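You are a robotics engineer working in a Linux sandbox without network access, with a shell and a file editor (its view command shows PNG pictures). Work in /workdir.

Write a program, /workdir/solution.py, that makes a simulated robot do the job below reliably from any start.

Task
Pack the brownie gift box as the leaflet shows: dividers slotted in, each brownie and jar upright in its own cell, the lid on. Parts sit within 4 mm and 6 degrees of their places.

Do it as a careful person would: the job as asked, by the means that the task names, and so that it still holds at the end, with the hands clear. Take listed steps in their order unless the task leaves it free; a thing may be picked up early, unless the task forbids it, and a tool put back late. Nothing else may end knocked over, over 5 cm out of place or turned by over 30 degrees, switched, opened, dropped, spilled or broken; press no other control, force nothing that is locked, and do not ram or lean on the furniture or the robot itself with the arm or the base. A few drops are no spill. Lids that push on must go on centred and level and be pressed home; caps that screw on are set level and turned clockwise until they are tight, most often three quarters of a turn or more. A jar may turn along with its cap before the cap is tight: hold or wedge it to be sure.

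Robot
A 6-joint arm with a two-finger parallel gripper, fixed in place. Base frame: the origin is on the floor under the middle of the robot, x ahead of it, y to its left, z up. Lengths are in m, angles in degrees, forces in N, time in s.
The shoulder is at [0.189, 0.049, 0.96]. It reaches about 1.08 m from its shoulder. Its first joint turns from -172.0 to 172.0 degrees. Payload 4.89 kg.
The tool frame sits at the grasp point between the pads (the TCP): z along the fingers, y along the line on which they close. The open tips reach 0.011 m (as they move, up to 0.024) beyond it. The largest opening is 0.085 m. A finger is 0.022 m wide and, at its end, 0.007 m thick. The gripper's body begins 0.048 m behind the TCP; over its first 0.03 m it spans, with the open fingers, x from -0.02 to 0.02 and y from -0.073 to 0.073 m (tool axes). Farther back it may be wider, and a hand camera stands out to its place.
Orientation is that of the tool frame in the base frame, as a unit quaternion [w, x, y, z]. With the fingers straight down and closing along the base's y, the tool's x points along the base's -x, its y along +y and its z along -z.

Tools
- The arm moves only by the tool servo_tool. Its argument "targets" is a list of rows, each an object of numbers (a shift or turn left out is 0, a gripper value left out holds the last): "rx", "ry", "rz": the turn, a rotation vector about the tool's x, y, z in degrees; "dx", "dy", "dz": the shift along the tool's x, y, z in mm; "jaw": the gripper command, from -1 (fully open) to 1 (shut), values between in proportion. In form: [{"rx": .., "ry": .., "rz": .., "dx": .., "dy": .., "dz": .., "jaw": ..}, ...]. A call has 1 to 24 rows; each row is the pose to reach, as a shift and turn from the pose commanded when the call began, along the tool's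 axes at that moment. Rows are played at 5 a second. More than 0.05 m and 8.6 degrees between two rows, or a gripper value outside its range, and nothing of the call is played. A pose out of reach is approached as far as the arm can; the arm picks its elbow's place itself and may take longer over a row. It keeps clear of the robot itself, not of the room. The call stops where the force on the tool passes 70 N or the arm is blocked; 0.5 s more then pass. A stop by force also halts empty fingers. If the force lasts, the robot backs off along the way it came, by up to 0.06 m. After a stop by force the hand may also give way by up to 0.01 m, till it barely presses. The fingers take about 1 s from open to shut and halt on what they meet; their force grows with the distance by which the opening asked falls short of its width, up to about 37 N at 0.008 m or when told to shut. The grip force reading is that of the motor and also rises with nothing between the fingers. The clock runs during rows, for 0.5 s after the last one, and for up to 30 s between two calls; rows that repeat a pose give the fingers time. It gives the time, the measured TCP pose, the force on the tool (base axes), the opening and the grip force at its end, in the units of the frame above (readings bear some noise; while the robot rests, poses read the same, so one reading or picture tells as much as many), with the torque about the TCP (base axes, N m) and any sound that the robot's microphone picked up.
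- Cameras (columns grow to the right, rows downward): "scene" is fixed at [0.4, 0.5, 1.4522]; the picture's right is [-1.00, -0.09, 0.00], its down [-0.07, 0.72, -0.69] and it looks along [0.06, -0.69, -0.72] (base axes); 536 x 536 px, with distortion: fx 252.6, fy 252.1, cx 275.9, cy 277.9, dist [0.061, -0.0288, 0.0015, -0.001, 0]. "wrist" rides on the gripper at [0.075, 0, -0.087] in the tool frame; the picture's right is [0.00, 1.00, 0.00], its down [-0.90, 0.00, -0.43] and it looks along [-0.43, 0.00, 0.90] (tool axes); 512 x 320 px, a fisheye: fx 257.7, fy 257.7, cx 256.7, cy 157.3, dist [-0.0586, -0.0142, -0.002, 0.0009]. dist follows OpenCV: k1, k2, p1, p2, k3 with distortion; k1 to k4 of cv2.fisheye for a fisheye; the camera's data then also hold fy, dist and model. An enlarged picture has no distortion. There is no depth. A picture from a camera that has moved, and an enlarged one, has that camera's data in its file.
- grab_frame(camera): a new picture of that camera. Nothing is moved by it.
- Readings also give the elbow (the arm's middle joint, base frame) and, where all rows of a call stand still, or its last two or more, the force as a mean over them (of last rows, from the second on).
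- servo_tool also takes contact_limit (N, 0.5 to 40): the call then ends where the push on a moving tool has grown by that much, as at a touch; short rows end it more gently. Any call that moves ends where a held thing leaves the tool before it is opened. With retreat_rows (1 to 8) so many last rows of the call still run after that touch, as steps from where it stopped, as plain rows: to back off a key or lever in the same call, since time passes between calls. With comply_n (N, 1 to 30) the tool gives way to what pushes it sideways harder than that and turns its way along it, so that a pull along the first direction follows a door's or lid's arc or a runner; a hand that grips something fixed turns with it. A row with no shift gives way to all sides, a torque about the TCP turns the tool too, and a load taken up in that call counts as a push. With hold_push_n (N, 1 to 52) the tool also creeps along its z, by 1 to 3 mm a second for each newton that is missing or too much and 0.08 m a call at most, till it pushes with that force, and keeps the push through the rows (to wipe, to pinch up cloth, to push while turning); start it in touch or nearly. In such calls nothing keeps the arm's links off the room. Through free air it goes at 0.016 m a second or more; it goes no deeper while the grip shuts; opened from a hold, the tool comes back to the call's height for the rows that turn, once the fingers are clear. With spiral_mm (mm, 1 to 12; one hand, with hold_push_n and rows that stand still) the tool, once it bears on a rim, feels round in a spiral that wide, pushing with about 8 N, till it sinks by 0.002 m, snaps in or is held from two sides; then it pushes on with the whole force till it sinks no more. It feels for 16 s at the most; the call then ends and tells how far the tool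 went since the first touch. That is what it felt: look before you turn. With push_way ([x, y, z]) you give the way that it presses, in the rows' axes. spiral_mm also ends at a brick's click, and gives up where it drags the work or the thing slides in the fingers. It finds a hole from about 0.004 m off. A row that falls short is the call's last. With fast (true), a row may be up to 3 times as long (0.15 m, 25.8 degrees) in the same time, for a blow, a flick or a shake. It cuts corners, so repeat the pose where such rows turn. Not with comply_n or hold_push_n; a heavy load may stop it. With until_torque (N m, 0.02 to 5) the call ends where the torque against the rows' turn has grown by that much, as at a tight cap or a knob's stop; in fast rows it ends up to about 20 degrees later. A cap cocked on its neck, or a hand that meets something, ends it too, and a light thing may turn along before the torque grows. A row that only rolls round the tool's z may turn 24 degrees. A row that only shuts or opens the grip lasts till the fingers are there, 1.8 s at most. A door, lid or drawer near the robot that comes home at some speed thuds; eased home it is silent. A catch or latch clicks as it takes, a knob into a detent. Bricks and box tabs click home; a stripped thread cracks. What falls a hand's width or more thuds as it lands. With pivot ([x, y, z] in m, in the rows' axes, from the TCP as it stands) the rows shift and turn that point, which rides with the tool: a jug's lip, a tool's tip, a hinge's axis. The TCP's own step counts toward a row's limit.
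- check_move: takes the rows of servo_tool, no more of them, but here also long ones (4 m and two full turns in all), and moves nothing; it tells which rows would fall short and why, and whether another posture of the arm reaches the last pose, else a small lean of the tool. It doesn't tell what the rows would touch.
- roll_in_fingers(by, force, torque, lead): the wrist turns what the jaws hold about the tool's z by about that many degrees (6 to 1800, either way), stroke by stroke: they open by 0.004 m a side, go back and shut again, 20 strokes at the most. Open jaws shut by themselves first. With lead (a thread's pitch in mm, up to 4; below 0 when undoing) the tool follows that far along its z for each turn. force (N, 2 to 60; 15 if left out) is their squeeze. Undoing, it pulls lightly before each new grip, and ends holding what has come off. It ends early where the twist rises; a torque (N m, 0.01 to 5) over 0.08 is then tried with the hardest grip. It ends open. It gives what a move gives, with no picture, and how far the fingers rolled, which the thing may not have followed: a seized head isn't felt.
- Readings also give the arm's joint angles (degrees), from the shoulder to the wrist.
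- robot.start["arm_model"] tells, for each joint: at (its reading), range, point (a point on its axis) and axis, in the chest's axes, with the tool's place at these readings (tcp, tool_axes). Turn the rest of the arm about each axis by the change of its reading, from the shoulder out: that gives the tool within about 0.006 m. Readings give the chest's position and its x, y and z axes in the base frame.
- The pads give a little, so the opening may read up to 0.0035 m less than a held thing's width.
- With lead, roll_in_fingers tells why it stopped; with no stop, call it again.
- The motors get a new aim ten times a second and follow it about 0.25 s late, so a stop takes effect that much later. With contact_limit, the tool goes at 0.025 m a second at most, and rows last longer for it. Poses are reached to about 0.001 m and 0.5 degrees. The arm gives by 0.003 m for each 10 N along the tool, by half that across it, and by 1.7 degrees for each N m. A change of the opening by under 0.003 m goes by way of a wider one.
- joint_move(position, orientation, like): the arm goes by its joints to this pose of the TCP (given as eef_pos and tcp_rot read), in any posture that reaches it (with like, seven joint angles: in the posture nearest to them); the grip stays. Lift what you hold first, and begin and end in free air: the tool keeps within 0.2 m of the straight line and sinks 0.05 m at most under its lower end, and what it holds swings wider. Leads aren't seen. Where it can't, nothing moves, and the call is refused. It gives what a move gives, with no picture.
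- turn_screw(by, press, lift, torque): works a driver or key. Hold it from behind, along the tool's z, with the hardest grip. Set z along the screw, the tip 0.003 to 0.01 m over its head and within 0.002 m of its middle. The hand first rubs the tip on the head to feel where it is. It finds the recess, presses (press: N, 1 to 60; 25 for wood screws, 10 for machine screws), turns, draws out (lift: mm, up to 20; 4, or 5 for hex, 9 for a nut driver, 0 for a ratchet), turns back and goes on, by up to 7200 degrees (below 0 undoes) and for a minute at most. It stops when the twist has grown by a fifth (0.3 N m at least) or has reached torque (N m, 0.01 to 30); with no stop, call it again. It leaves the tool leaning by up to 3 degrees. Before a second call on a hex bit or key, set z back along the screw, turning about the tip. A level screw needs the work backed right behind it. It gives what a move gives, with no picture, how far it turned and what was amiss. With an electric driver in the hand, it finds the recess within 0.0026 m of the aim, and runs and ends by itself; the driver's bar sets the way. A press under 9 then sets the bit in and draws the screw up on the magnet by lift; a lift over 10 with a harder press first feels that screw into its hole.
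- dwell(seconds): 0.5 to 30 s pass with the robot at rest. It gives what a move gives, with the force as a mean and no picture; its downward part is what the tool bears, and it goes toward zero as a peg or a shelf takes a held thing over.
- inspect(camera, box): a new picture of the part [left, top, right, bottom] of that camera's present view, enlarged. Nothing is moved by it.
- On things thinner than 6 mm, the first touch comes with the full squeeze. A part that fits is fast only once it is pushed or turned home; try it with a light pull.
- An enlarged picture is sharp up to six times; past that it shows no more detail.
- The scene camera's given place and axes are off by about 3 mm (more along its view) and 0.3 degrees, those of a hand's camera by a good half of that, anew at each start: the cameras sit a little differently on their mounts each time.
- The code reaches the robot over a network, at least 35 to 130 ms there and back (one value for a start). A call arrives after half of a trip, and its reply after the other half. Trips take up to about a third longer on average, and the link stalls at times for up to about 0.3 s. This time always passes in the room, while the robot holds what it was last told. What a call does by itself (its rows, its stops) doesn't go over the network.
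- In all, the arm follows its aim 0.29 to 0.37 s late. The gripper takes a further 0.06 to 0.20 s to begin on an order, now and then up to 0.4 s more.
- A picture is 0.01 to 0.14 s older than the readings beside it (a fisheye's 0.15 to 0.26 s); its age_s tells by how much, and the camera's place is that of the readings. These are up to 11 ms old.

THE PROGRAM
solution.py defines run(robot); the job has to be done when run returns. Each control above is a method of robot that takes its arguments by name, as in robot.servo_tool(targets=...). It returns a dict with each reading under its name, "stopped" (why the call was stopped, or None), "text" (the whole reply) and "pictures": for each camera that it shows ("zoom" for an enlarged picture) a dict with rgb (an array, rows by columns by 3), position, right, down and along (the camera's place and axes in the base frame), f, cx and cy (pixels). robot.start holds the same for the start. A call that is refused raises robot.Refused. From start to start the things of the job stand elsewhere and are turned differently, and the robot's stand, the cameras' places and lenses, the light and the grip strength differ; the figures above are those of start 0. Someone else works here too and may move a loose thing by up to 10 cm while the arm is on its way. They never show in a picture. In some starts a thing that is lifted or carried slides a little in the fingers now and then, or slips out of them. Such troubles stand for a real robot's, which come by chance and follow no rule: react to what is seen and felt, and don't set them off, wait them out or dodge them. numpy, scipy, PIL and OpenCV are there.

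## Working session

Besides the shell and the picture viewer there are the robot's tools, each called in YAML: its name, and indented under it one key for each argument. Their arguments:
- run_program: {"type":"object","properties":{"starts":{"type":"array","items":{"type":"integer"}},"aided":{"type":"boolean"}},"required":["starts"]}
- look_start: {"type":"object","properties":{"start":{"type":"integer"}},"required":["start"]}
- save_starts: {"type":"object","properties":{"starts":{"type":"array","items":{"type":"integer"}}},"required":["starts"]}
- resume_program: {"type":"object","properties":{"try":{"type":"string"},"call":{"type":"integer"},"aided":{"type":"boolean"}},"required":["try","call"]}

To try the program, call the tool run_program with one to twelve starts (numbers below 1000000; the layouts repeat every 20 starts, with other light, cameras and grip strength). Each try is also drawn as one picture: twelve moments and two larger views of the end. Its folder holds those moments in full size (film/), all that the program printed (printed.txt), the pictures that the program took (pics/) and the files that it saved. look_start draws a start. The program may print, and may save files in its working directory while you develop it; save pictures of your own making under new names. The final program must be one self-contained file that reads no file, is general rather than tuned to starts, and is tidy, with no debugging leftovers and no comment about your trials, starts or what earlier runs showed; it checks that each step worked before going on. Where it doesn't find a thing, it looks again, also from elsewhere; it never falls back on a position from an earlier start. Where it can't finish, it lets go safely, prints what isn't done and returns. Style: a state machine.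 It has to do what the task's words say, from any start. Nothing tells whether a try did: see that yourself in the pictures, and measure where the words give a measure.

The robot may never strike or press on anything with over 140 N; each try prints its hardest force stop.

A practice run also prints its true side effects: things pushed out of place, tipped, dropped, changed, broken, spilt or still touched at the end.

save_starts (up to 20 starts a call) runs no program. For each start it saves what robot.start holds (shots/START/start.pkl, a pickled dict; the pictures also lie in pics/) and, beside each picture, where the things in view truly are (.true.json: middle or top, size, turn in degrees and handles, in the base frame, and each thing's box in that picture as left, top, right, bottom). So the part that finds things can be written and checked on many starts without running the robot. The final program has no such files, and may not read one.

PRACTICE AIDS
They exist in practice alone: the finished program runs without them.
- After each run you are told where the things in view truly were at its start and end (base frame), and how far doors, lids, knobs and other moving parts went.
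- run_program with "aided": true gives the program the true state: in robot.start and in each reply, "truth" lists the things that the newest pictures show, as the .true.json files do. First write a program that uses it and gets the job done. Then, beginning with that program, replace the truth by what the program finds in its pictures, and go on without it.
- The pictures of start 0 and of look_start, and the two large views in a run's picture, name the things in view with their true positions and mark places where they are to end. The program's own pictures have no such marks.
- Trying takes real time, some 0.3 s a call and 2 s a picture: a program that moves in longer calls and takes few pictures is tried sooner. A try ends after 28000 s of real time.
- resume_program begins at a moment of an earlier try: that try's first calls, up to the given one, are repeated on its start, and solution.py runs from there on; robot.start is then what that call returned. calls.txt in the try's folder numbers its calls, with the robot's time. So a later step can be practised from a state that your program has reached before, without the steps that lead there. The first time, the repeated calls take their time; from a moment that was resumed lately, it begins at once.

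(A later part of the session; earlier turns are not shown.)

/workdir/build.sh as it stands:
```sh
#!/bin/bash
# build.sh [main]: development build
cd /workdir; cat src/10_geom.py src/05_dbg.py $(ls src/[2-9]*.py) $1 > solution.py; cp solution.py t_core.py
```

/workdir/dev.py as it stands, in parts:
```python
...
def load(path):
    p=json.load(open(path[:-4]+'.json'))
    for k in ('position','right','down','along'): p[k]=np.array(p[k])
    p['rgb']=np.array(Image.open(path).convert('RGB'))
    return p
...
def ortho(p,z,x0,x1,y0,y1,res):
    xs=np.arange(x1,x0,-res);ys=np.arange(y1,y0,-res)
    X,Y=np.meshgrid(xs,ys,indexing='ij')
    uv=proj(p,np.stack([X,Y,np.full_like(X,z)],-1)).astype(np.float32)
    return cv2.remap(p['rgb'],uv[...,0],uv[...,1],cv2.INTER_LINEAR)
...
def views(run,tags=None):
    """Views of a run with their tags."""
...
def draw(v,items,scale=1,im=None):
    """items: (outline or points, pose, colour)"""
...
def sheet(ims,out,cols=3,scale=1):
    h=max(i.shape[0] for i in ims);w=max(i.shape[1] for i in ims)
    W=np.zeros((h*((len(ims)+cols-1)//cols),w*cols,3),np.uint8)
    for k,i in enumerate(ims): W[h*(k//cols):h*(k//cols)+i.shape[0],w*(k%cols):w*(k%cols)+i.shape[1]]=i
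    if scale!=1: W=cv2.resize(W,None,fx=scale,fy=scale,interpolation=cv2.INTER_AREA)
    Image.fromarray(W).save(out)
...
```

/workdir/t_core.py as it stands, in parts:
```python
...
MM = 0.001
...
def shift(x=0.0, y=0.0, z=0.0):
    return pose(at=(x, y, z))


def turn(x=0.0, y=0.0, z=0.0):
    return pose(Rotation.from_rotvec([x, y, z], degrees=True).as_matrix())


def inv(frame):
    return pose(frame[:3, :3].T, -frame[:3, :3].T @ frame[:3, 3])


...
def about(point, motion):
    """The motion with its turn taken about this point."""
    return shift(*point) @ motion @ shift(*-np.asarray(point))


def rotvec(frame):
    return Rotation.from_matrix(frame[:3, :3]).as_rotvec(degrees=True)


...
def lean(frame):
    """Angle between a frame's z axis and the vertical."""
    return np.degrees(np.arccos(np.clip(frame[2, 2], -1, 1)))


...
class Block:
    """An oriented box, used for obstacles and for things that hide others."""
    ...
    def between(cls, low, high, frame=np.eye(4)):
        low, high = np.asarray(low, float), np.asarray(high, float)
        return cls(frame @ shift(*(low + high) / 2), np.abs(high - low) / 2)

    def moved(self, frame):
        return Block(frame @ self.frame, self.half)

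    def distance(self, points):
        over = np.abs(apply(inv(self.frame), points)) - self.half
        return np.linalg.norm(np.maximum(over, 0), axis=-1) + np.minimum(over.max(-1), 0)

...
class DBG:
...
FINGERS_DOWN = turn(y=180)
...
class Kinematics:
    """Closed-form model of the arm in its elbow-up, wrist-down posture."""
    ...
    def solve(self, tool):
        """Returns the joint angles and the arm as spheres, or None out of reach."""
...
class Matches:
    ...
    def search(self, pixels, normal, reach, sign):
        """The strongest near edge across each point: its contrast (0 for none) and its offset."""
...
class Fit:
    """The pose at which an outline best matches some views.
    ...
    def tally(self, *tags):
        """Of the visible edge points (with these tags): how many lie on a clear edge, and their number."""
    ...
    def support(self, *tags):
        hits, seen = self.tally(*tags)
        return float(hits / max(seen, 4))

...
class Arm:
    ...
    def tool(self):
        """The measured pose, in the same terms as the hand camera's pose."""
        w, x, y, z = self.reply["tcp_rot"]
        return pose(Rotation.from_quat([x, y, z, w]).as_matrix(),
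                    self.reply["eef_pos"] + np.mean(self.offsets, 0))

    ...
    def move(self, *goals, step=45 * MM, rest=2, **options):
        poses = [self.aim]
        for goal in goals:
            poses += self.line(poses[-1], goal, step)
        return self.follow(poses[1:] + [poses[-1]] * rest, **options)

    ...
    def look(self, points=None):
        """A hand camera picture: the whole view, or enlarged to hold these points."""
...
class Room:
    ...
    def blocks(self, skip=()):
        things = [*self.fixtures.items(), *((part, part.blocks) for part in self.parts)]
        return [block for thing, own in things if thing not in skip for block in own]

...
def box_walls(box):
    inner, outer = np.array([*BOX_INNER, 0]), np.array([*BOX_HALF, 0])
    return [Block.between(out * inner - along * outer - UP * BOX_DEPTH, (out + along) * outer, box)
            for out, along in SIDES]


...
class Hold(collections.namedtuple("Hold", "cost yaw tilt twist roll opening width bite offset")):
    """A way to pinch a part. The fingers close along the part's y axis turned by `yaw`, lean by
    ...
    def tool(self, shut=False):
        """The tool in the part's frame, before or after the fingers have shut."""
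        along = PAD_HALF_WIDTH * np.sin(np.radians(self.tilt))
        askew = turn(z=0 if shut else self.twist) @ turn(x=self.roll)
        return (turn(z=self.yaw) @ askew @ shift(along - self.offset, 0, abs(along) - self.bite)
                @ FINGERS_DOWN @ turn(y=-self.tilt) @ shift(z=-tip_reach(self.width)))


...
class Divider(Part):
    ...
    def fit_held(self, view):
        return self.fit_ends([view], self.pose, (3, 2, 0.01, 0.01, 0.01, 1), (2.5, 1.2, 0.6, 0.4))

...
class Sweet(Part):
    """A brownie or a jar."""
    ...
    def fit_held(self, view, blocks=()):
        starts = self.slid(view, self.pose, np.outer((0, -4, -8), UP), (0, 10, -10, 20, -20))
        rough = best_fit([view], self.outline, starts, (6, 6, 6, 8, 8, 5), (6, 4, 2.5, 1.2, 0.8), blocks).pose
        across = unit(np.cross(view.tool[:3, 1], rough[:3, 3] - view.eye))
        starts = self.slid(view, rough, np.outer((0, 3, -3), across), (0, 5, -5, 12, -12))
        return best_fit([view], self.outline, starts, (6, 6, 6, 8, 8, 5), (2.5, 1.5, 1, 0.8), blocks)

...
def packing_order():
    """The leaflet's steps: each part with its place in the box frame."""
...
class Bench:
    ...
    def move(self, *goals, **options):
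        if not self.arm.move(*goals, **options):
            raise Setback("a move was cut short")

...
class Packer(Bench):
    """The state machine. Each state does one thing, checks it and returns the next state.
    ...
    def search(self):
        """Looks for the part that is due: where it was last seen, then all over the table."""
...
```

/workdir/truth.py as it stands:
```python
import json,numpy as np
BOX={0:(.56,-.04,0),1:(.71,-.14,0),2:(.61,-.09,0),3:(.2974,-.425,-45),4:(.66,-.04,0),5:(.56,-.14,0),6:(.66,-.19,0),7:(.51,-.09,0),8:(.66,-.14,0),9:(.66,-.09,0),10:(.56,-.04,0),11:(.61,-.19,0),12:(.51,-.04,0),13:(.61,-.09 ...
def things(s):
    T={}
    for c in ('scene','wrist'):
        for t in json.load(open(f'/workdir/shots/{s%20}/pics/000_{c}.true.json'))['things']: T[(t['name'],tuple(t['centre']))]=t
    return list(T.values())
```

run_program:
  starts: [63]

```text
start 63: the program ran to its end; ended at 11 s after 150 calls; force stops 0; side effects: none; picture: runs/016_start63/film.png
truly, at the start (base frame, m): long gold divider middle [0.525, -0.156, 0.762], turned -59.0 degrees; long gold divider middle [0.494, -0.175, 0.762], turned -59.0 degrees; short gold divider middle [0.463, -0.193, 0.762], turned -59.0 degrees; short gold divider middle [0.432, -0.212, 0.762], turned -59.0 degrees; short gold divider middle [0.401, -0.23, 0.762], turned -59.0 degrees; toffee sauce jar middle [0.104, -0.397, 0.757], turned -53.0 degrees; toffee sauce jar middle [0.076, -0.568, 0.763], turned -157.0 degrees; toffee brownie middle [0.022, -0.661, 0.761], turned 13.0 degrees; toffee brownie middle [0.059, -0.749, 0.759], turned 26.0 degrees; toffee brownie middle [-0.096, -0.575, 0.755], turned -96.0 degrees; toffee brownie middle [0.163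, -0.546, 0.761], turned 86.0 degrees; pistachio brownie middle [0.029, -0.481, 0.758], turned 108.0 degrees; pistachio brownie middle [0.201, -0.896, 0.755], turned -152.0 degrees; raspberry brownie middle [-0.052, -0.519, 0.755], turned 149.0 degrees; raspberry brownie middle [0.321, -0.613, 0.755], turned 144.0 degrees; blondie middle [0.236, -0.709, 0.761], turned -80.0 degrees
truly, at the end (base frame, m): long gold divider middle [0.525, -0.156, 0.762], turned -59.0 degrees; long gold divider middle [0.494, -0.175, 0.762], turned -59.0 degrees; short gold divider middle [0.463, -0.193, 0.762], turned -59.0 degrees; short gold divider middle [0.432, -0.212, 0.762], turned -59.0 degrees; short gold divider middle [0.401, -0.23, 0.762], turned -59.0 degrees; toffee sauce jar middle [0.104, -0.397, 0.757], turned -53.0 degrees; toffee sauce jar middle [0.076, -0.568, 0.763], turned -157.0 degrees; toffee brownie middle [0.022, -0.661, 0.761], turned 13.0 degrees; toffee brownie middle [0.059, -0.749, 0.759], turned 26.0 degrees; toffee brownie middle [-0.096, -0.575, 0.755], turned -96.0 degrees; toffee brownie middle [0.163, -0.546, 0.761], turned 86.0 degrees; pistachio brownie middle [0.029, -0.481, 0.758], turned 108.0 degrees; pistachio brownie middle [0.201, -0.896, 0.755], turned -152.0 degrees; raspberry brownie middle [-0.052, -0.519, 0.755], turned 149.0 degrees; raspberry brownie middle [0.321, -0.613, 0.755], turned 144.0 degrees; blondie middle [0.236, -0.709, 0.761], turned -80.0 degrees
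```

```bash
cd /workdir && python3 - <<'EOF'
import pickle,re,collections
o=pickle.load(open('runs/016_start63/probe.pkl','rb'))
T=collections.defaultdict(list)
for pan,z,yaw,tilt,r in o:
    m=re.search(r'row (\d): ([^;]*); short by ([\d.]+) m and ([\d.]+)',r)
    T[(yaw,tilt,z)].append(f'{m.group(1)}:{0.15+float(m.group(3)):.3f}{"B" if "body" in m.group(2) else "j" if "joint" in m.group(2) else "o"}' if m else r[:8])
for k in sorted(T): print(k,T[k])
print(set(re.sub(r'[\d.]+','#',r[4]) for r in o))
EOF
```

```text
(-90, 0, 0.78) ['2:0.323j', '3:0.279B', '3:0.270B', '3:0.271B', '3:0.271B', '3:0.269B']
(-90, 0, 0.86) ['2:0.309j', '3:0.211B', '3:0.208B', '3:0.210B', '3:0.210B', '3:0.208B']
(-90, 0, 0.94) ['2:0.300j', '3:0.192B', '3:0.191B', '3:0.191B', '3:0.191B', '3:0.190B']
(-90, 0, 1.02) ['2:0.296j', '3:0.168B', '3:0.168B', '3:0.168B', '3:0.167B', '3:0.166B']
(-90, 0, 1.12) ['2:0.297j', 'every ro', 'every ro', 'every ro', 'every ro', 'every ro']
(0, -30, 0.78) ['2:0.316B', '3:0.243B', '3:0.235B', 'every ro', 'every ro', '3:0.167B']
(0, -30, 0.86) ['2:0.318B', 'every ro', 'every ro', 'every ro', 'every ro', 'every ro']
(0, -30, 0.94) ['2:0.307B', 'every ro', 'every ro', 'every ro', 'every ro', 'every ro']
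(0, -30, 1.02) ['2:0.298B', 'every ro', 'every ro', 'every ro', 'every ro', 'every ro']
(0, -30, 1.12) ['2:0.296B', 'every ro', 'every ro', 'every ro', 'every ro', 'every ro']
(0, 0, 0.78) ['2:0.317B', '3:0.272B', '3:0.270B', '3:0.270B', '3:0.269B', '3:0.269B']
(0, 0, 0.86) ['2:0.269B', '3:0.211B', '3:0.207B', '3:0.210B', '3:0.208B', '3:0.208B']
(0, 0, 0.94) ['2:0.257B', '3:0.193B', '3:0.191B', '3:0.193B', '3:0.191B', '3:0.190B']
(0, 0, 1.02) ['2:0.253B', '3:0.177B', '3:0.172B', '3:0.175B', '3:0.176B', '3:0.174B']
(0, 0, 1.12) ['2:0.254B', 'every ro', 'every ro', 'every ro', 'every ro', 'every ro']
(0, 30, 0.78) ['2:0.295B', '3:0.395B', '3:0.393B', '3:0.393B', '3:0.396B', '3:0.393B']
(0, 30, 0.86) ['2:0.281B', '3:0.382B', '3:0.383B', '3:0.384B', '3:0.385B', '3:0.382B']
(0, 30, 0.94) ['2:0.277B', '3:0.293B', '3:0.291B', '3:0.307B', '3:0.292B', '3:0.291B']
(0, 30, 1.02) ['2:0.284B', '3:0.255j', '3:0.253o', '3:0.257o', '3:0.256o', '3:0.255o']
(0, 30, 1.12) ['2:0.293B', '3:0.255j', '3:0.254o', '3:0.257o', '3:0.256o', '3:0.255o']
(90, 0, 0.78) ['2:0.317B', '3:0.279B', '3:0.268B', '3:0.270B', '3:0.270B', '3:0.272B']
(90, 0, 0.86) ['2:0.269B', '3:0.210B', '3:0.207B', '3:0.207B', '3:0.210B', '3:0.208B']
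(90, 0, 0.94) ['2:0.257B', '3:0.191B', '3:0.187B', '3:0.187B', '3:0.190B', '3:0.190B']
(90, 0, 1.02) ['2:0.253B', '3:0.169B', '3:0.165B', '3:0.165B', '3:0.166B', '3:0.165B']
(90, 0, 1.12) ['2:0.254B', 'every ro', 'every ro', 'every ro', 'every ro', 'every ro']
{"would fall short: row # (row #: the arm can't take that pose from this posture; short by # m and # degrees; no clear posture reaches the last pose from here; it does with the tool turned by [-#, #, -#] degrees about the base axes)", 'would fall short: row #, # (row #: joint # at its end (# is at the shoulder); short by # m and # degrees; no clear posture reaches the last pose from here)', "would fall short: row # (row #: the arm would meet the robot's body; short by # m and # degrees; no clear posture reaches the last pose from here)", 'would fall short: row #, # (row #: joint # at its end (# is at the shoulder); short by # m and # degrees; no clear posture reaches the last pose from here; it does with the tool turned by [#, #, #] degrees about the base axes)', "would fall short: row # (row #: the arm would meet the robot's body; short by # m and # degrees; no clear posture reaches the last pose from here; it does with the tool turned by [-#, #, #] degrees about the base axes)", 'every row is in reach', "would fall short: row #, # (row #: the arm would meet the robot's body; short by # m and # degrees; no clear posture reaches the last pose from here; it does with the tool turned by [-#, #, #] degrees about the base axes)", "would fall short: row #, # (row #: the arm would meet the robot's body; short by # m and # degrees; no clear posture reaches the last pose from here; it does with the tool turned by [#, #, -#] degrees about the base axes)", 'would fall short: row # (row #: joint # at its end (# is at the shoulder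); short by # m and # degrees; no clear posture reaches the last pose from here; it does with the tool turned by [#, #, -#] degrees about the base axes)', "would fall short: row # (row #: the arm can't take that pose from this posture; short by # m and # degrees; no clear posture reaches the last pose from here; it does with the tool turned by [#, #, -#] degrees about the base axes)", 'would fall short: row #, # (row #: joint # at its end (# is at the shoulder); short by # m and # degrees; another posture of the arm reaches the last pose)', "would fall short: row #, # (row #: the arm would meet the robot's body; short by # m and # degrees; another posture of the arm reaches the last pose)", "would fall short: row #, # (row #: the arm would meet the robot's body; short by # m and # degrees; no clear posture reaches the last pose from here)", "would fall short: row # (row #: the arm would meet the robot's body; short by # m and # degrees; no clear posture reaches the last pose from here; it does with the tool turned by [#, #, #] degrees about the base axes)", "would fall short: row # (row #: the arm would meet the robot's body; short by # m and # degrees; no clear posture reaches the last pose from here; it does with the tool turned by [-#, -#, #] degrees about the base axes)", "would fall short: row #, # (row #: the arm would meet the robot's body; short by # m and # degrees; no clear posture reaches the last pose from here; it does with the tool turned by [#, #, #] degrees about the base axes)"}
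```

```bash
cd /workdir && python3 - <<'EOF'
import pickle,numpy as np
from truth import BOX
for s in range(40):
    st=pickle.load(open(f'/workdir/shots/{s}/start.pkl','rb'))
    print(s,np.round(st['pictures']['scene']['position'],2),BOX[s%20])
EOF
ls runs/014_start63/pics | head -3; cat runs/016_start63/pics/*scene.json 2>/dev/null | head -30
```

```text
0 [0.4  0.5  1.45] (0.56, -0.04, 0)
1 [0.27 0.25 1.7 ] (0.71, -0.14, 0)
2 [ 0.09 -0.72  1.51] (0.61, -0.09, 0)
3 [0.47 0.1  1.68] (0.2974, -0.425, -45)
4 [0.39 0.44 1.67] (0.66, -0.04, 0)
5 [ 0.12 -0.44  2.18] (0.56, -0.14, 0)
6 [ 0.39 -0.31  1.88] (0.66, -0.19, 0)
7 [ 0.28 -0.35  1.85] (0.51, -0.09, 0)
8 [0.09 0.42 1.41] (0.66, -0.14, 0)
9 [0.39 0.38 1.71] (0.66, -0.09, 0)
10 [ 0.25 -0.53  1.66] (0.56, -0.04, 0)
11 [ 0.18 -0.1   2.13] (0.61, -0.19, 0)
12 [0.18 0.47 1.65] (0.51, -0.04, 0)
13 [ 0.05 -0.5   1.45] (0.61, -0.09, 0)
14 [0.15 0.38 1.66] (0.56, -0.14, 0)
15 [ 0.05 -0.65  1.45] (0.66, -0.09, 0)
16 [ 0.26 -0.56  1.67] (0.66, -0.14, 0)
17 [ 0.12 -0.52  1.63] (0.61, -0.04, 0)
18 [0.11 0.41 1.6 ] (0.66, -0.04, 0)
19 [0.12 0.4  1.57] (0.61, -0.14, 0)
20 [ 0.07 -0.65  1.48] (0.56, -0.04, 0)
21 [0.38 0.39 1.67] (0.71, -0.14, 0)
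22 [ 0.19 -0.58  1.7 ] (0.61, -0.09, 0)
23 [0.47 0.2  1.6 ] (0.2974, -0.425, -45)
24 [ 0.2  -0.55  1.58] (0.66, -0.04, 0)
25 [ 0.29 -0.32  1.89] (0.56, -0.14, 0)
26 [ 0.32 -0.65  2.16] (0.66, -0.19, 0)
27 [ 0.11 -0.7   1.61] (0.51, -0.09, 0)
28 [0.2  0.34 1.59] (0.66, -0.14, 0)
29 [0.32 0.47 1.6 ] (0.66, -0.09, 0)
30 [ 0.37 -0.18  1.83] (0.56, -0.04, 0)
31 [ 0.09 -0.15  2.11] (0.61, -0.19, 0)
32 [-0.03 -0.66  1.43] (0.51, -0.04, 0)
33 [ 0.41 -0.09  1.87] (0.61, -0.09, 0)
34 [0.12 0.3  1.69] (0.56, -0.14, 0)
35 [ 0.28 -0.6   1.73] (0.66, -0.09, 0)
36 [ 0.18 -0.76  1.44] (0.66, -0.14, 0)
37 [ 0.12 -0.55  1.61] (0.61, -0.04, 0)
38 [0.27 0.03 2.19] (0.66, -0.04, 0)
39 [ 0.08 -0.03  2.13] (0.61, -0.14, 0)
000_scene.json
000_scene.png
000_wrist.json
{"position": [0.05, -0.65, 1.2922], "right": [0.2208, -0.9753, 0.0], "down": [-0.91, -0.206, -0.3599], "along": [0.351, 0.0795, -0.933], "f": 244.9, "cx": 275.9, "cy": 277.9, "fy": 244.5, "dist": [0.061, -0.0288, 0.0015, -0.001, 0], "model": "radial", "age_s": 0.055}
```

```bash
cd /workdir && cat > main_probe.py <<'EOF'

import re, pickle
def run(robot):
    p = Packer(robot); arm = p.arm
    def chk(poses):
        back = inv(arm.aim)
        rows = [dict(zip(("dx", "dy", "dz", "rx", "ry", "rz"), map(float, [*s[:3, 3] / MM, *rotvec(s)]))) for s in (back @ t for t in poses)]
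        return robot.check_move(targets=rows)
    out = []
    for r_ in (0.3, 0.4, 0.5, 0.6, 0.7, 0.8):
        for z in (0.78, 0.86, 0.94, 1.02, 1.12, 1.25):
            mk = lambda pan: shift(0.06, 0, z) @ turn(z=pan) @ shift(r_) @ FINGERS_DOWN
            r = chk([mk(pan) for pan in range(-50, -146, -5)])['text']
            m = re.search(r'\(row (\d+)', r)
            out.append((r_, z, -45 - 5 * int(m.group(1)) if m else None, r[-130:]))
    pickle.dump(out, open('probe.pkl', 'wb'))
    import PIL.Image
    arm.move(shift(0.35, -0.35, 1.1) @ turn(z=0) @ turn(y=40) @ FINGERS_DOWN)
    arm.look()
    arm.move(shift(0.45, -0.45, 1.2) @ turn(z=0) @ turn(y=70) @ FINGERS_DOWN)
    arm.look()
EOF
./build.sh main_probe.py
```

```text
(no output)
```

run_program:
  starts: [63]

```text
start 63: the program ran to its end; ended at 8 s after 40 calls; force stops 0; side effects: none; picture: runs/017_start63/film.png
truly, at the start (base frame, m): long gold divider middle [0.525, -0.156, 0.762], turned -59.0 degrees; long gold divider middle [0.494, -0.175, 0.762], turned -59.0 degrees; short gold divider middle [0.463, -0.193, 0.762], turned -59.0 degrees; short gold divider middle [0.432, -0.212, 0.762], turned -59.0 degrees; short gold divider middle [0.401, -0.23, 0.762], turned -59.0 degrees; toffee sauce jar middle [0.104, -0.397, 0.757], turned -53.0 degrees; toffee sauce jar middle [0.076, -0.568, 0.763], turned -157.0 degrees; toffee brownie middle [0.022, -0.661, 0.761], turned 13.0 degrees; toffee brownie middle [0.059, -0.749, 0.759], turned 26.0 degrees; toffee brownie middle [-0.096, -0.575, 0.755], turned -96.0 degrees; toffee brownie middle [0.163, -0.546, 0.761], turned 86.0 degrees; pistachio brownie middle [0.029, -0.481, 0.758], turned 108.0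 degrees; pistachio brownie middle [0.201, -0.896, 0.755], turned -152.0 degrees; raspberry brownie middle [-0.052, -0.519, 0.755], turned 149.0 degrees; raspberry brownie middle [0.321, -0.613, 0.755], turned 144.0 degrees; blondie middle [0.236, -0.709, 0.761], turned -80.0 degrees
truly, at the end (base frame, m): long gold divider middle [0.525, -0.156, 0.762], turned -59.0 degrees; long gold divider middle [0.494, -0.175, 0.762], turned -59.0 degrees; short gold divider middle [0.463, -0.193, 0.762], turned -59.0 degrees; short gold divider middle [0.432, -0.212, 0.762], turned -59.0 degrees; short gold divider middle [0.401, -0.23, 0.762], turned -59.0 degrees; toffee sauce jar middle [0.104, -0.397, 0.757], turned -53.0 degrees; toffee sauce jar middle [0.076, -0.568, 0.763], turned -157.0 degrees; toffee brownie middle [0.022, -0.661, 0.761], turned 13.0 degrees; toffee brownie middle [0.059, -0.749, 0.759], turned 26.0 degrees; toffee brownie middle [-0.096, -0.575, 0.755], turned -96.0 degrees; toffee brownie middle [0.163, -0.546, 0.761], turned 86.0 degrees; pistachio brownie middle [0.029, -0.481, 0.758], turned 108.0 degrees; pistachio brownie middle [0.201, -0.896, 0.755], turned -152.0 degrees; raspberry brownie middle [-0.052, -0.519, 0.755], turned 149.0 degrees; raspberry brownie middle [0.321, -0.613, 0.755], turned 144.0 degrees; blondie middle [0.236, -0.709, 0.761], turned -80.0 degrees
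```

```bash
cd /workdir && python3 - <<'EOF'
import pickle,re,collections,glob
from dev import *
o=pickle.load(open('runs/017_start63/probe.pkl','rb'))
T=collections.defaultdict(list)
for r,z,p,t in o: T[r].append(f'{z}:{p}'+('*' if 'another' in t else ''))
for k in T: print(k,T[k])
fs=sorted(glob.glob('runs/017_start63/pics/*.png')); print(fs)
sheet([np.array(Image.open(f).convert('RGB')) for f in fs],'v/a.png',2)
EOF
```

```text
0.3 ['0.78:-90', '0.86:-90', '0.94:-90', '1.02:-90', '1.12:-90*', '1.25:-55']
0.4 ['0.78:-90', '0.86:-90*', '0.94:-90*', '1.02:-90*', '1.12:-90*', '1.25:-75*']
0.5 ['0.78:-95', '0.86:-100*', '0.94:-100*', '1.02:-100*', '1.12:-100*', '1.25:-90*']
0.6 ['0.78:-100', '0.86:-100', '0.94:-100', '1.02:-100*', '1.12:-105*', '1.25:-100*']
0.7 ['0.78:-110*', '0.86:-105', '0.94:-105', '1.02:-105', '1.12:-105', '1.25:-105']
0.8 ['0.78:None', '0.86:-120*', '0.94:-115*', '1.02:-110*', '1.12:-115*', '1.25:-50']
['runs/017_start63/pics/000_scene.png', 'runs/017_start63/pics/000_wrist.png', 'runs/017_start63/pics/039_wrist.png', 'runs/017_start63/pics/041_wrist.png']
```

View /workdir/v/a.png

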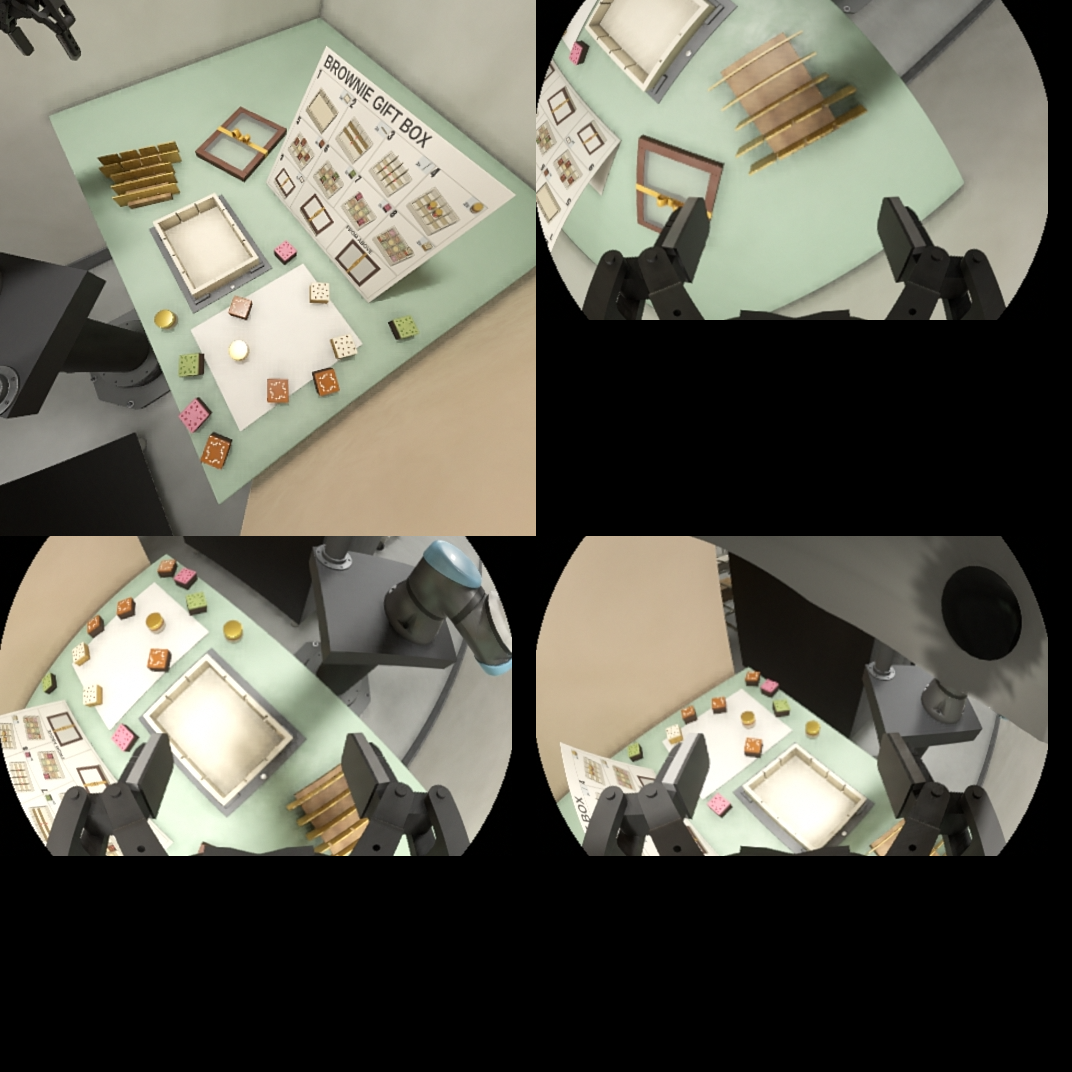

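```bash
cd /workdir && python3 - <<'EOF'
from dev import *
ims=[]
for s in (3,23,0,20,5,11,26,31,38,39,8,13):
    p=load(f'shots/{s}/pics/000_scene.png')
    im=ortho(p,0.80,-0.4,0.4,-0.5,0.5,0.0025); cv2.putText(im,str(s),(5,20),0,.7,(255,255,0),2); ims.append(im)
sheet(ims,'v/a.png',4,.8)
EOF
```

```text
(no output)
```

View /workdir/v/a.png

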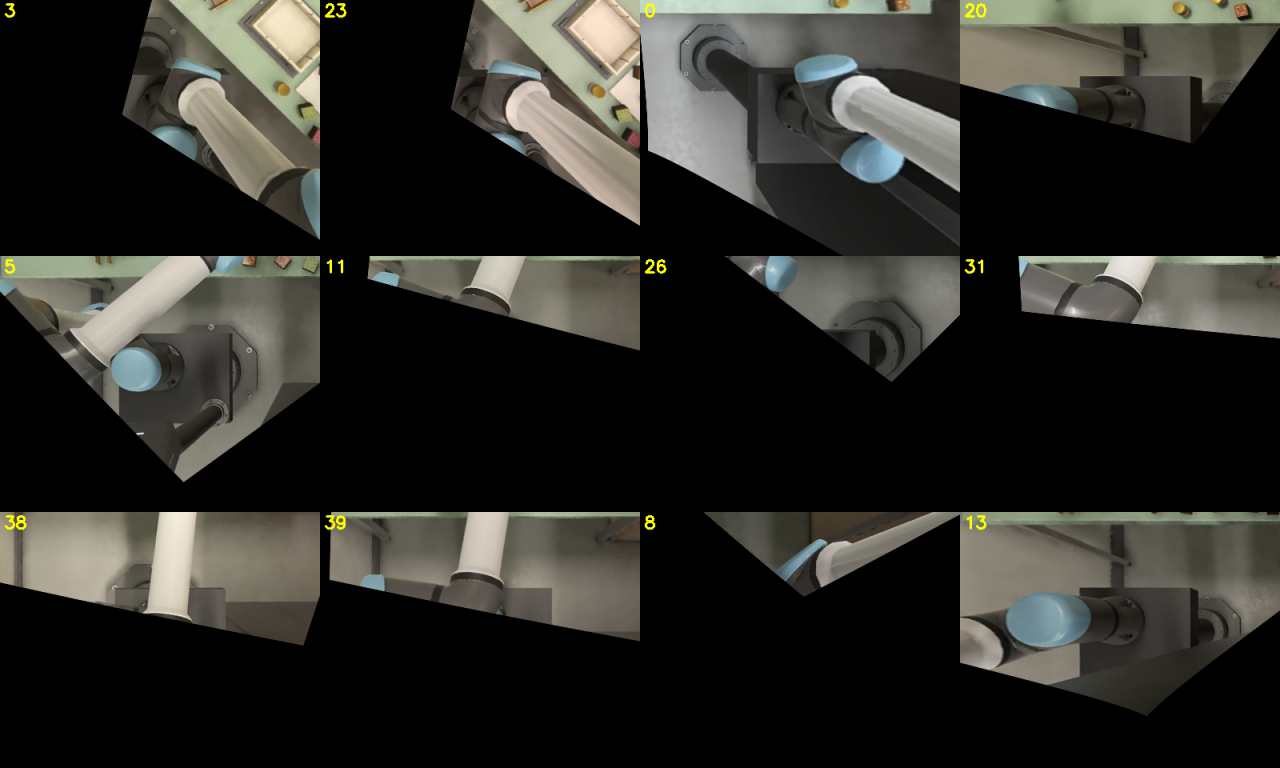

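```bash
cd /workdir && cat > main_probe.py <<'EOF'

import re, pickle
def run(robot):
    p = Packer(robot); arm = p.arm
    def chk(poses):
        back = inv(arm.aim)
        rows = [dict(zip(("dx", "dy", "dz", "rx", "ry", "rz"), map(float, [*s[:3, 3] / MM, *rotvec(s)]))) for s in (back @ t for t in poses)]
        return robot.check_move(targets=rows)
    out = []; rng = np.random.default_rng(0)
    arm.move(shift(0.45, -0.25, 1.08) @ FINGERS_DOWN)
    for k in range(150):
        r_, z, yaw, sw = rng.uniform(.33, .85), rng.uniform(.77, 1.1), rng.uniform(-60, 60), rng.normal(0, 15, 2)
        mk = lambda pan: shift(0.06, 0, z) @ turn(z=pan) @ shift(r_) @ turn(*sw) @ turn(z=yaw + 60) @ FINGERS_DOWN
        poses = [mk(pan) for pan in [-55, *np.arange(-78, -124, -2)]]
        try: r = chk(poses)['text']
        except robot.Refused as e: continue
        m = re.search(r'\(row (\d+)', r)
        out.append((poses, int(m.group(1)) if m else None, r))
    pickle.dump(out, open('probe.pkl', 'wb'))
EOF
./build.sh main_probe.py
```

```text
(no output)
```

run_program:
  starts: [63,3]

```text
start 63: the program ran to its end; ended at 13 s after 151 calls; force stops 0; side effects: none; picture: runs/018_start63/film.png
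truly, at the start (base frame, m): long gold divider middle [0.525, -0.156, 0.762], turned -59.0 degrees; long gold divider middle [0.494, -0.175, 0.762], turned -59.0 degrees; short gold divider middle [0.463, -0.193, 0.762], turned -59.0 degrees; short gold divider middle [0.432, -0.212, 0.762], turned -59.0 degrees; short gold divider middle [0.401, -0.23, 0.762], turned -59.0 degrees; toffee sauce jar middle [0.104, -0.397, 0.757], turned -53.0 degrees; toffee sauce jar middle [0.076, -0.568, 0.763], turned -157.0 degrees; toffee brownie middle [0.022, -0.661, 0.761], turned 13.0 degrees; toffee brownie middle [0.059, -0.749, 0.759], turned 26.0 degrees; toffee brownie middle [-0.096, -0.575, 0.755], turned -96.0 degrees; toffee brownie middle [0.163, -0.546, 0.761], turned 86.0 degrees; pistachio brownie middle [0.029, -0.481, 0.758], turned 108.0 degrees; pistachio brownie middle [0.201, -0.896, 0.755], turned -152.0 degrees; raspberry brownie middle [-0.052, -0.519, 0.755], turned 149.0 degrees; raspberry brownie middle [0.321, -0.613, 0.755], turned 144.0 degrees; blondie middle [0.236, -0.709, 0.761], turned -80.0 degrees
truly, at the end (base frame, m): long gold divider middle [0.525, -0.156, 0.762], turned -59.0 degrees; long gold divider middle [0.494, -0.175, 0.762], turned -59.0 degrees; short gold divider middle [0.463, -0.193, 0.762], turned -59.0 degrees; short gold divider middle [0.432, -0.212, 0.762], turned -59.0 degrees; short gold divider middle [0.401, -0.23, 0.762], turned -59.0 degrees; toffee sauce jar middle [0.104, -0.397, 0.757], turned -53.0 degrees; toffee sauce jar middle [0.076, -0.568, 0.763], turned -157.0 degrees; toffee brownie middle [0.022, -0.661, 0.761], turned 13.0 degrees; toffee brownie middle [0.059, -0.749, 0.759], turned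 26.0 degrees; toffee brownie middle [-0.096, -0.575, 0.755], turned -96.0 degrees; toffee brownie middle [0.163, -0.546, 0.761], turned 86.0 degrees; pistachio brownie middle [0.029, -0.481, 0.758], turned 108.0 degrees; pistachio brownie middle [0.201, -0.896, 0.755], turned -152.0 degrees; raspberry brownie middle [-0.052, -0.519, 0.755], turned 149.0 degrees; raspberry brownie middle [0.321, -0.613, 0.755], turned 144.0 degrees; blondie middle [0.236, -0.709, 0.761], turned -80.0 degrees

start 3: the program ran to its end; ended at 13 s after 151 calls; force stops 0; side effects: none; picture: runs/018_start3/film.png
truly, at the start (base frame, m): long gold divider middle [0.525, -0.156, 0.762], turned -59.0 degrees; long gold divider middle [0.494, -0.175, 0.762], turned -59.0 degrees; short gold divider middle [0.463, -0.193, 0.762], turned -59.0 degrees; short gold divider middle [0.432, -0.212, 0.762], turned -59.0 degrees; short gold divider middle [0.401, -0.23, 0.762], turned -59.0 degrees; toffee sauce jar middle [0.104, -0.397, 0.757], turned -53.0 degrees; toffee sauce jar middle [0.076, -0.568, 0.763], turned -157.0 degrees; toffee brownie middle [0.022, -0.661, 0.761], turned 13.0 degrees; toffee brownie middle [0.059, -0.749, 0.759], turned 26.0 degrees; toffee brownie middle [-0.096, -0.575, 0.755], turned -96.0 degrees; toffee brownie middle [0.163, -0.546, 0.761], turned 86.0 degrees; pistachio brownie middle [0.029, -0.481, 0.758], turned 108.0 degrees; pistachio brownie middle [0.201, -0.896, 0.755], turned -152.0 degrees; raspberry brownie middle [-0.052, -0.519, 0.755], turned 149.0 degrees; raspberry brownie middle [0.321, -0.613, 0.755], turned 144.0 degrees; blondie middle [0.236, -0.709, 0.761], turned -80.0 degrees
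truly, at the end (base frame, m): long gold divider middle [0.525, -0.156, 0.762], turned -59.0 degrees; long gold divider middle [0.494, -0.175, 0.762], turned -59.0 degrees; short gold divider middle [0.463, -0.193, 0.762], turned -59.0 degrees; short gold divider middle [0.432, -0.212, 0.762], turned -59.0 degrees; short gold divider middle [0.401, -0.23, 0.762], turned -59.0 degrees; toffee sauce jar middle [0.104, -0.397, 0.757], turned -53.0 degrees; toffee sauce jar middle [0.076, -0.568, 0.763], turned -157.0 degrees; toffee brownie middle [0.022, -0.661, 0.761], turned 13.0 degrees; toffee brownie middle [0.059, -0.749, 0.759], turned 26.0 degrees; toffee brownie middle [-0.096, -0.575, 0.755], turned -96.0 degrees; toffee brownie middle [0.163, -0.546, 0.761], turned 86.0 degrees; pistachio brownie middle [0.029, -0.481, 0.758], turned 108.0 degrees; pistachio brownie middle [0.201, -0.896, 0.755], turned -152.0 degrees; raspberry brownie middle [-0.052, -0.519, 0.755], turned 149.0 degrees; raspberry brownie middle [0.321, -0.613, 0.755], turned 144.0 degrees; blondie middle [0.236, -0.709, 0.761], turned -80.0 degrees
```

```bash
cd /workdir && cat > t_mast.py <<'EOF'
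import pickle,re
from t_core import *
from scipy.optimize import least_squares
st=pickle.load(open('shots/3/start.pkl','rb')); K=Kinematics(st)
A=pickle.load(open('runs/018_start63/probe.pkl','rb'));B=pickle.load(open('runs/018_start3/probe.pkl','rb'))
print(sum(a[1]==b[1] for a,b in zip(A,B)),len(A),[(a[1],b[1]) for a,b in zip(A,B) if a[1]!=b[1]][:20])
D=[]
for poses,row,t in A:
    if row and row>2 and 'body' in t:
        s0,s1=K.solve(poses[row-2]),K.solve(poses[row-1])
        if s0 and s1: D.append((s0,s1,poses[row-2]))
print(len(D))
P=np.array([d[0][0] for d in D]); 
o=np.argsort(P[:,1]); 
for i in o[::5]: print(np.round(P[i],0), np.round(D[i][2][:3,3],2))
def gap(s,p):
    c=s[1]; return (np.hypot(c[:,0]-p[0],c[:,1]-p[1])-s[2]).min()-p[2]
f=least_squares(lambda p:[(gap(a,p)+gap(b,p))/2 for a,b,_ in D],[-.1,-.18,.04],loss='soft_l1',f_scale=.005); print(f.x,np.round(np.percentile(f.fun,[0,5,25,50,75,95,100]),3))
EOF
python3 t_mast.py
```

```text
145 150 [(22, 21), (23, 22), (19, 18), (18, 17), (11, 10)]
121
[-109.  -26.    0.  129.  120.   84.  -30.] [ 0.09 -0.39  1.06]
[-106.  -13.    0.  124.  110.   80. -111.] [ 0.13 -0.4   0.99]
[-106.   -8.    0.  121.  148.   90.  -23.] [ 0.04 -0.54  1.09]
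[-107.   -4.    0.  144.  167.  100.  -60.] [ 0.03 -0.42  0.91]
[-114.    3.    0.  104.   74.   97.  -25.] [ 0.01 -0.36  1.01]
[-115.    6.    0.  110.  140.   96.  -23.] [-0.08 -0.58  1.03]
[-114.    8.    0.  127.  134.   96. -125.] [-0.02 -0.44  0.86]
[-113.   10.    0.   89.   97.   82. -109.] [-0.   -0.57  1.07]
[-109.   12.    0.  137.  156.   83.  -55.] [ 0.08 -0.45  0.81]
[-109.   16.    0.  100.  101.   86.  -74.] [ 0.04 -0.53  0.93]
[-107.   18.    0.   96.   91.   86.  -69.] [ 0.06 -0.51  0.94]
[-108.   22.    0.   99.  140.   65.  -89.] [ 0.08 -0.7   0.98]
[-108.   23.    0.  116.  148.   79. -129.] [ 0.06 -0.59  0.84]
[-110.   28.    0.   77.   90.   73. -100.] [ 0.04 -0.65  0.99]
[-109.   28.    0.  105.  149.   80. -105.] [ 0.01 -0.67  0.86]
[-111.   30.    0.   93.  125.   69.  -88.] [ 0.04 -0.68  0.89]
[-111.   32.    0.   95.  172.   87.  -52.] [-0.08 -0.78  0.98]
[-112.   34.    0.   82.  110.   83.  -30.] [-0.04 -0.68  0.9 ]
[-112.   36.    0.   82.  130.   89. -110.] [-0.1  -0.74  0.91]
[-114.   38.    0.   79.  105.   88. -116.] [-0.08 -0.65  0.86]
[-115.   39.    0.   84.  151.  104.  -58.] [-0.21 -0.75  0.92]
[-115.   41.    0.   41.   56.  102.  -57.] [-0.14 -0.62  1.08]
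[-118.   44.    0.   62.  110.   82. -115.] [-0.16 -0.77  0.93]
[-122.   47.    0.   71.   97.   69.  -56.] [-0.11 -0.68  0.82]
[-131.   51.    0.   43.   83.   71.  -86.] [-0.29 -0.72  0.96]
[-0.13102782 -0.11007921  0.08078118] [-0.012 -0.008 -0.004 -0.     0.003  0.022  0.025]
```

```bash
cd /workdir && cat >> t_mast.py <<'EOF'
free=[K.solve(p) for poses,row,t in A for p in poses[:(row or 25)-1] if 'body' in t or not row]; free=[f for f in free if f]
def mk(p): return [Block.between((-.4,p[1],p[2]),(p[0],p[3],p[4])),Block.between((-.4,p[6],0.5),(p[5],p[7],1.6))]
def gap(s,p): return min((b.distance(s[1])-s[2]).min() for b in mk(p))
best=None; rng=np.random.default_rng(0)
for k in range(12):
    f=least_squares(lambda p:[(gap(a,p)+gap(b,p))/2 for a,b,_ in D],np.array([-.05,-.25,1.25,0,1.5,-.08,-.18,-.1])+rng.normal(0,.04,8),loss='soft_l1',f_scale=.005)
    print(np.round(f.x,3),round(f.cost*1e4,2),np.round(np.percentile(f.fun,[0,5,25,50,75,95,100]),3))
EOF
python3 t_mast.py | tail -12
```

```text
[  -0.224 -102.195   24.248    0.004    1.479   -0.067   -0.175   -0.062] 37.91 [-0.017 -0.015 -0.007  0.001  0.01   0.022  0.027]
[-0.122  1.381  0.603  0.002  3.252 -0.067 -0.094 -0.175] 37.91 [-0.017 -0.015 -0.007  0.001  0.01   0.022  0.027]
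[-0.152 -0.361  1.381  0.046  1.495 -0.067 -0.175 -0.086] 37.9 [-0.017 -0.015 -0.007  0.001  0.01   0.022  0.027]
[ -0.379   4.648 -11.046  -0.037   1.482  -0.067  -0.175  -0.108] 37.91 [-0.017 -0.015 -0.007  0.001  0.01   0.022  0.027]
[-0.046 -0.186  1.254  0.103  1.229 -0.054 -0.138 -0.04 ] 16.72 [-0.028 -0.01  -0.003  0.     0.003  0.01   0.023]
[-0.093 -0.188  1.259  0.031  1.461 -0.05  -0.133 -0.022] 17.67 [-0.011 -0.007 -0.003  0.     0.003  0.019  0.023]
[-0.075 -0.078 -1.084 -0.048  1.5   -0.067 -0.175 -0.084] 37.91 [-0.017 -0.015 -0.007  0.001  0.01   0.022  0.027]
[-0.067 -0.175  0.999 -0.026  1.437 -0.127 -0.11  -0.12 ] 37.91 [-0.017 -0.015 -0.007  0.001  0.01   0.022  0.027]
[ -0.11    0.467 -17.127   0.053   1.525  -0.067  -0.175  -0.073] 37.91 [-0.017 -0.015 -0.007  0.001  0.01   0.022  0.027]
[-0.219  7.737  0.131  0.511  1.474 -0.067 -0.175 -0.02 ] 37.91 [-0.017 -0.015 -0.007  0.001  0.01   0.022  0.027]
[-0.417 14.155 -7.044 -0.044  1.449 -0.067 -0.175 -0.048] 37.91 [-0.017 -0.015 -0.007  0.001  0.01   0.022  0.027]
[-0.05  -0.133  0.198  0.003  1.483 -0.092 -0.186 -0.059] 18.17 [-0.011 -0.008 -0.003 -0.     0.003  0.02   0.022]
```

```bash
cd /workdir && cat > t_conf.py <<'EOF'
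import sys,glob,re,time,pickle; from dev import *; from t_core import *
from multiprocessing import Pool
DBG.log=lambda *a:None
def one(run):
    log=open(run+'/log.txt').read().split('\n'); L={}; out=[]
    box,corr=pickle.load(open(run+'/box.pkl','rb'))
    for i,l in enumerate(log):
        if l.startswith('grasp'):
            m=re.search(r'plan (\w+) ([\d.]+) \((.*)\)',log[i+1])
            if m: hold=Hold(*eval(m.group(3)))
        if l.startswith(('align','confirm')) and l.split()[1] not in('long','short','lid'): L[int(log[i+1].split()[1])]=(l.split()[1],hold)
    walls=box_walls(box)+[p.blocks[0].moved(box) for p in packing_order()[:5]]
    for v in views(run,list(L)):
        kind,hold=L[v.n]
        if v.tag=='align':
            load=inv(v.tool)@Sweet(kind,v.tool@inv(hold.tool(True))).fit_held(v).pose
        else: out.append((run[-2:],v,Sweet(kind,v.tool@load),walls,hold))
    return out
if __name__=='__main__':
    with Pool(6) as P: R=sum(P.map(one,sorted(glob.glob('runs/014*'))),[])
    pickle.dump([(s,v,p.kind,p.pose,w,h) for s,v,p,w,h in R],open('/tmp/conf.pkl','wb'))
EOF
nproc; time python3 t_conf.py; cat > t_conf2.py <<'EOF'
from dev import *; from t_core import *
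R=pickle.load(open('/tmp/conf.pkl','rb')); S=[];N=[]; ims=[]
for s,v,kind,P,walls,h in R:
    p=Sweet(kind,P)
    def test(P):
        f=Fit([v],p.outline,P,(1.5,1.5,1.5,2,2,2),(2,1.2,.8),walls); e=inv(P)@f.pose
        return f.support(),f.tally()[1],np.linalg.norm(e[:3,3])*1000,lean(e),f
    a=test(P); S.append(a[:4])
    if a[0]<.8 or a[3]>5: print(s,v.n,kind,h.tilt,np.round(a[:4],2)); ims.append(draw(v,[(p.outline,a[4].pose,(0,255,255))]))
    N.append([test(about(v.tool[:3,3]+v.tool[:3,2]*.012,turn(*v.tool[:3,1]*sw))@P)[0] for sw in (15,-15,30,-30,50,-50)])
print(np.round(np.percentile(S,[0,2,10,50,90,100],axis=0),2)); print(np.round(np.percentile(N,[10,50,90,98,100],axis=0),2))
if ims: sheet(ims[:8],'v/a.png',4,.6)
EOF
python3 t_conf2.py
```

```text
2multiprocessing.pool.RemoteTraceback: 
"""
Traceback (most recent call last):
  File "/workdir/t_conf.py", line 14, in one
    kind,hold=L[v.n]
              ~^^^^^
KeyError: 1
"""

The above exception was the direct cause of the following exception:

Traceback (most recent call last):
  File "/workdir/t_conf.py", line 20, in <module>
    with Pool(6) as P: R=sum(P.map(one,sorted(glob.glob('runs/014*'))),[])
                             ~~~~~^^^^^^^^^^^^^^^^^^^^^^^^^^^^^^^^^^^^
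KeyError: 1

real	0m40.600s
user	1m16.626s
sys	0m2.321s
Traceback (most recent call last):
  File "/workdir/t_conf2.py", line 2, in <module>
    R=pickle.load(open('/tmp/conf.pkl','rb')); S=[];N=[]; ims=[]
                  ~~~~^^^^^^^^^^^^^^^^^^^^^^
FileNotFoundError: [Errno 2] No such file or directory: '/tmp/conf.pkl'
```

```bash
cd /workdir && sed -i 's/    for v in views(run,list(L)):/    for v in views(run,list(L)+[-1]):/; s/Pool(6)/Pool(2)/' t_conf.py && time python3 t_conf.py && python3 t_conf2.py
```

```text
61 30 jar 0.0 [ 0.78 36.    0.08  0.19]
66 39 jar 0.0 [ 0.73 39.    0.34  0.63]
66 85 raspberry 0.0 [ 0.8  20.    0.34  0.77]
69 38 jar 0.0 [ 0.66 31.    0.27  0.49]
69 88 blondie 0.0 [ 0.73 28.    0.45  0.54]
75 30 jar 0.0 [ 0.77 36.    0.62  0.35]
[[ 0.66 16.    0.01  0.02]
 [ 0.76 16.72  0.03  0.05]
 [ 0.83 18.    0.07  0.11]
 [ 0.96 20.    0.21  0.33]
 [ 1.   31.    0.67  0.78]
 [ 1.   39.    1.36  1.32]]
[[0.31 0.28 0.22 0.22 0.15 0.3 ]
 [0.47 0.51 0.31 0.65 0.29 0.7 ]
 [0.68 0.65 0.45 0.77 0.45 0.8 ]
 [0.73 0.7  0.53 0.89 0.52 0.85]
 [0.76 0.84 0.54 0.94 0.58 1.  ]]
real	0m44.936s
user	1m14.722s
sys	0m2.788s
```

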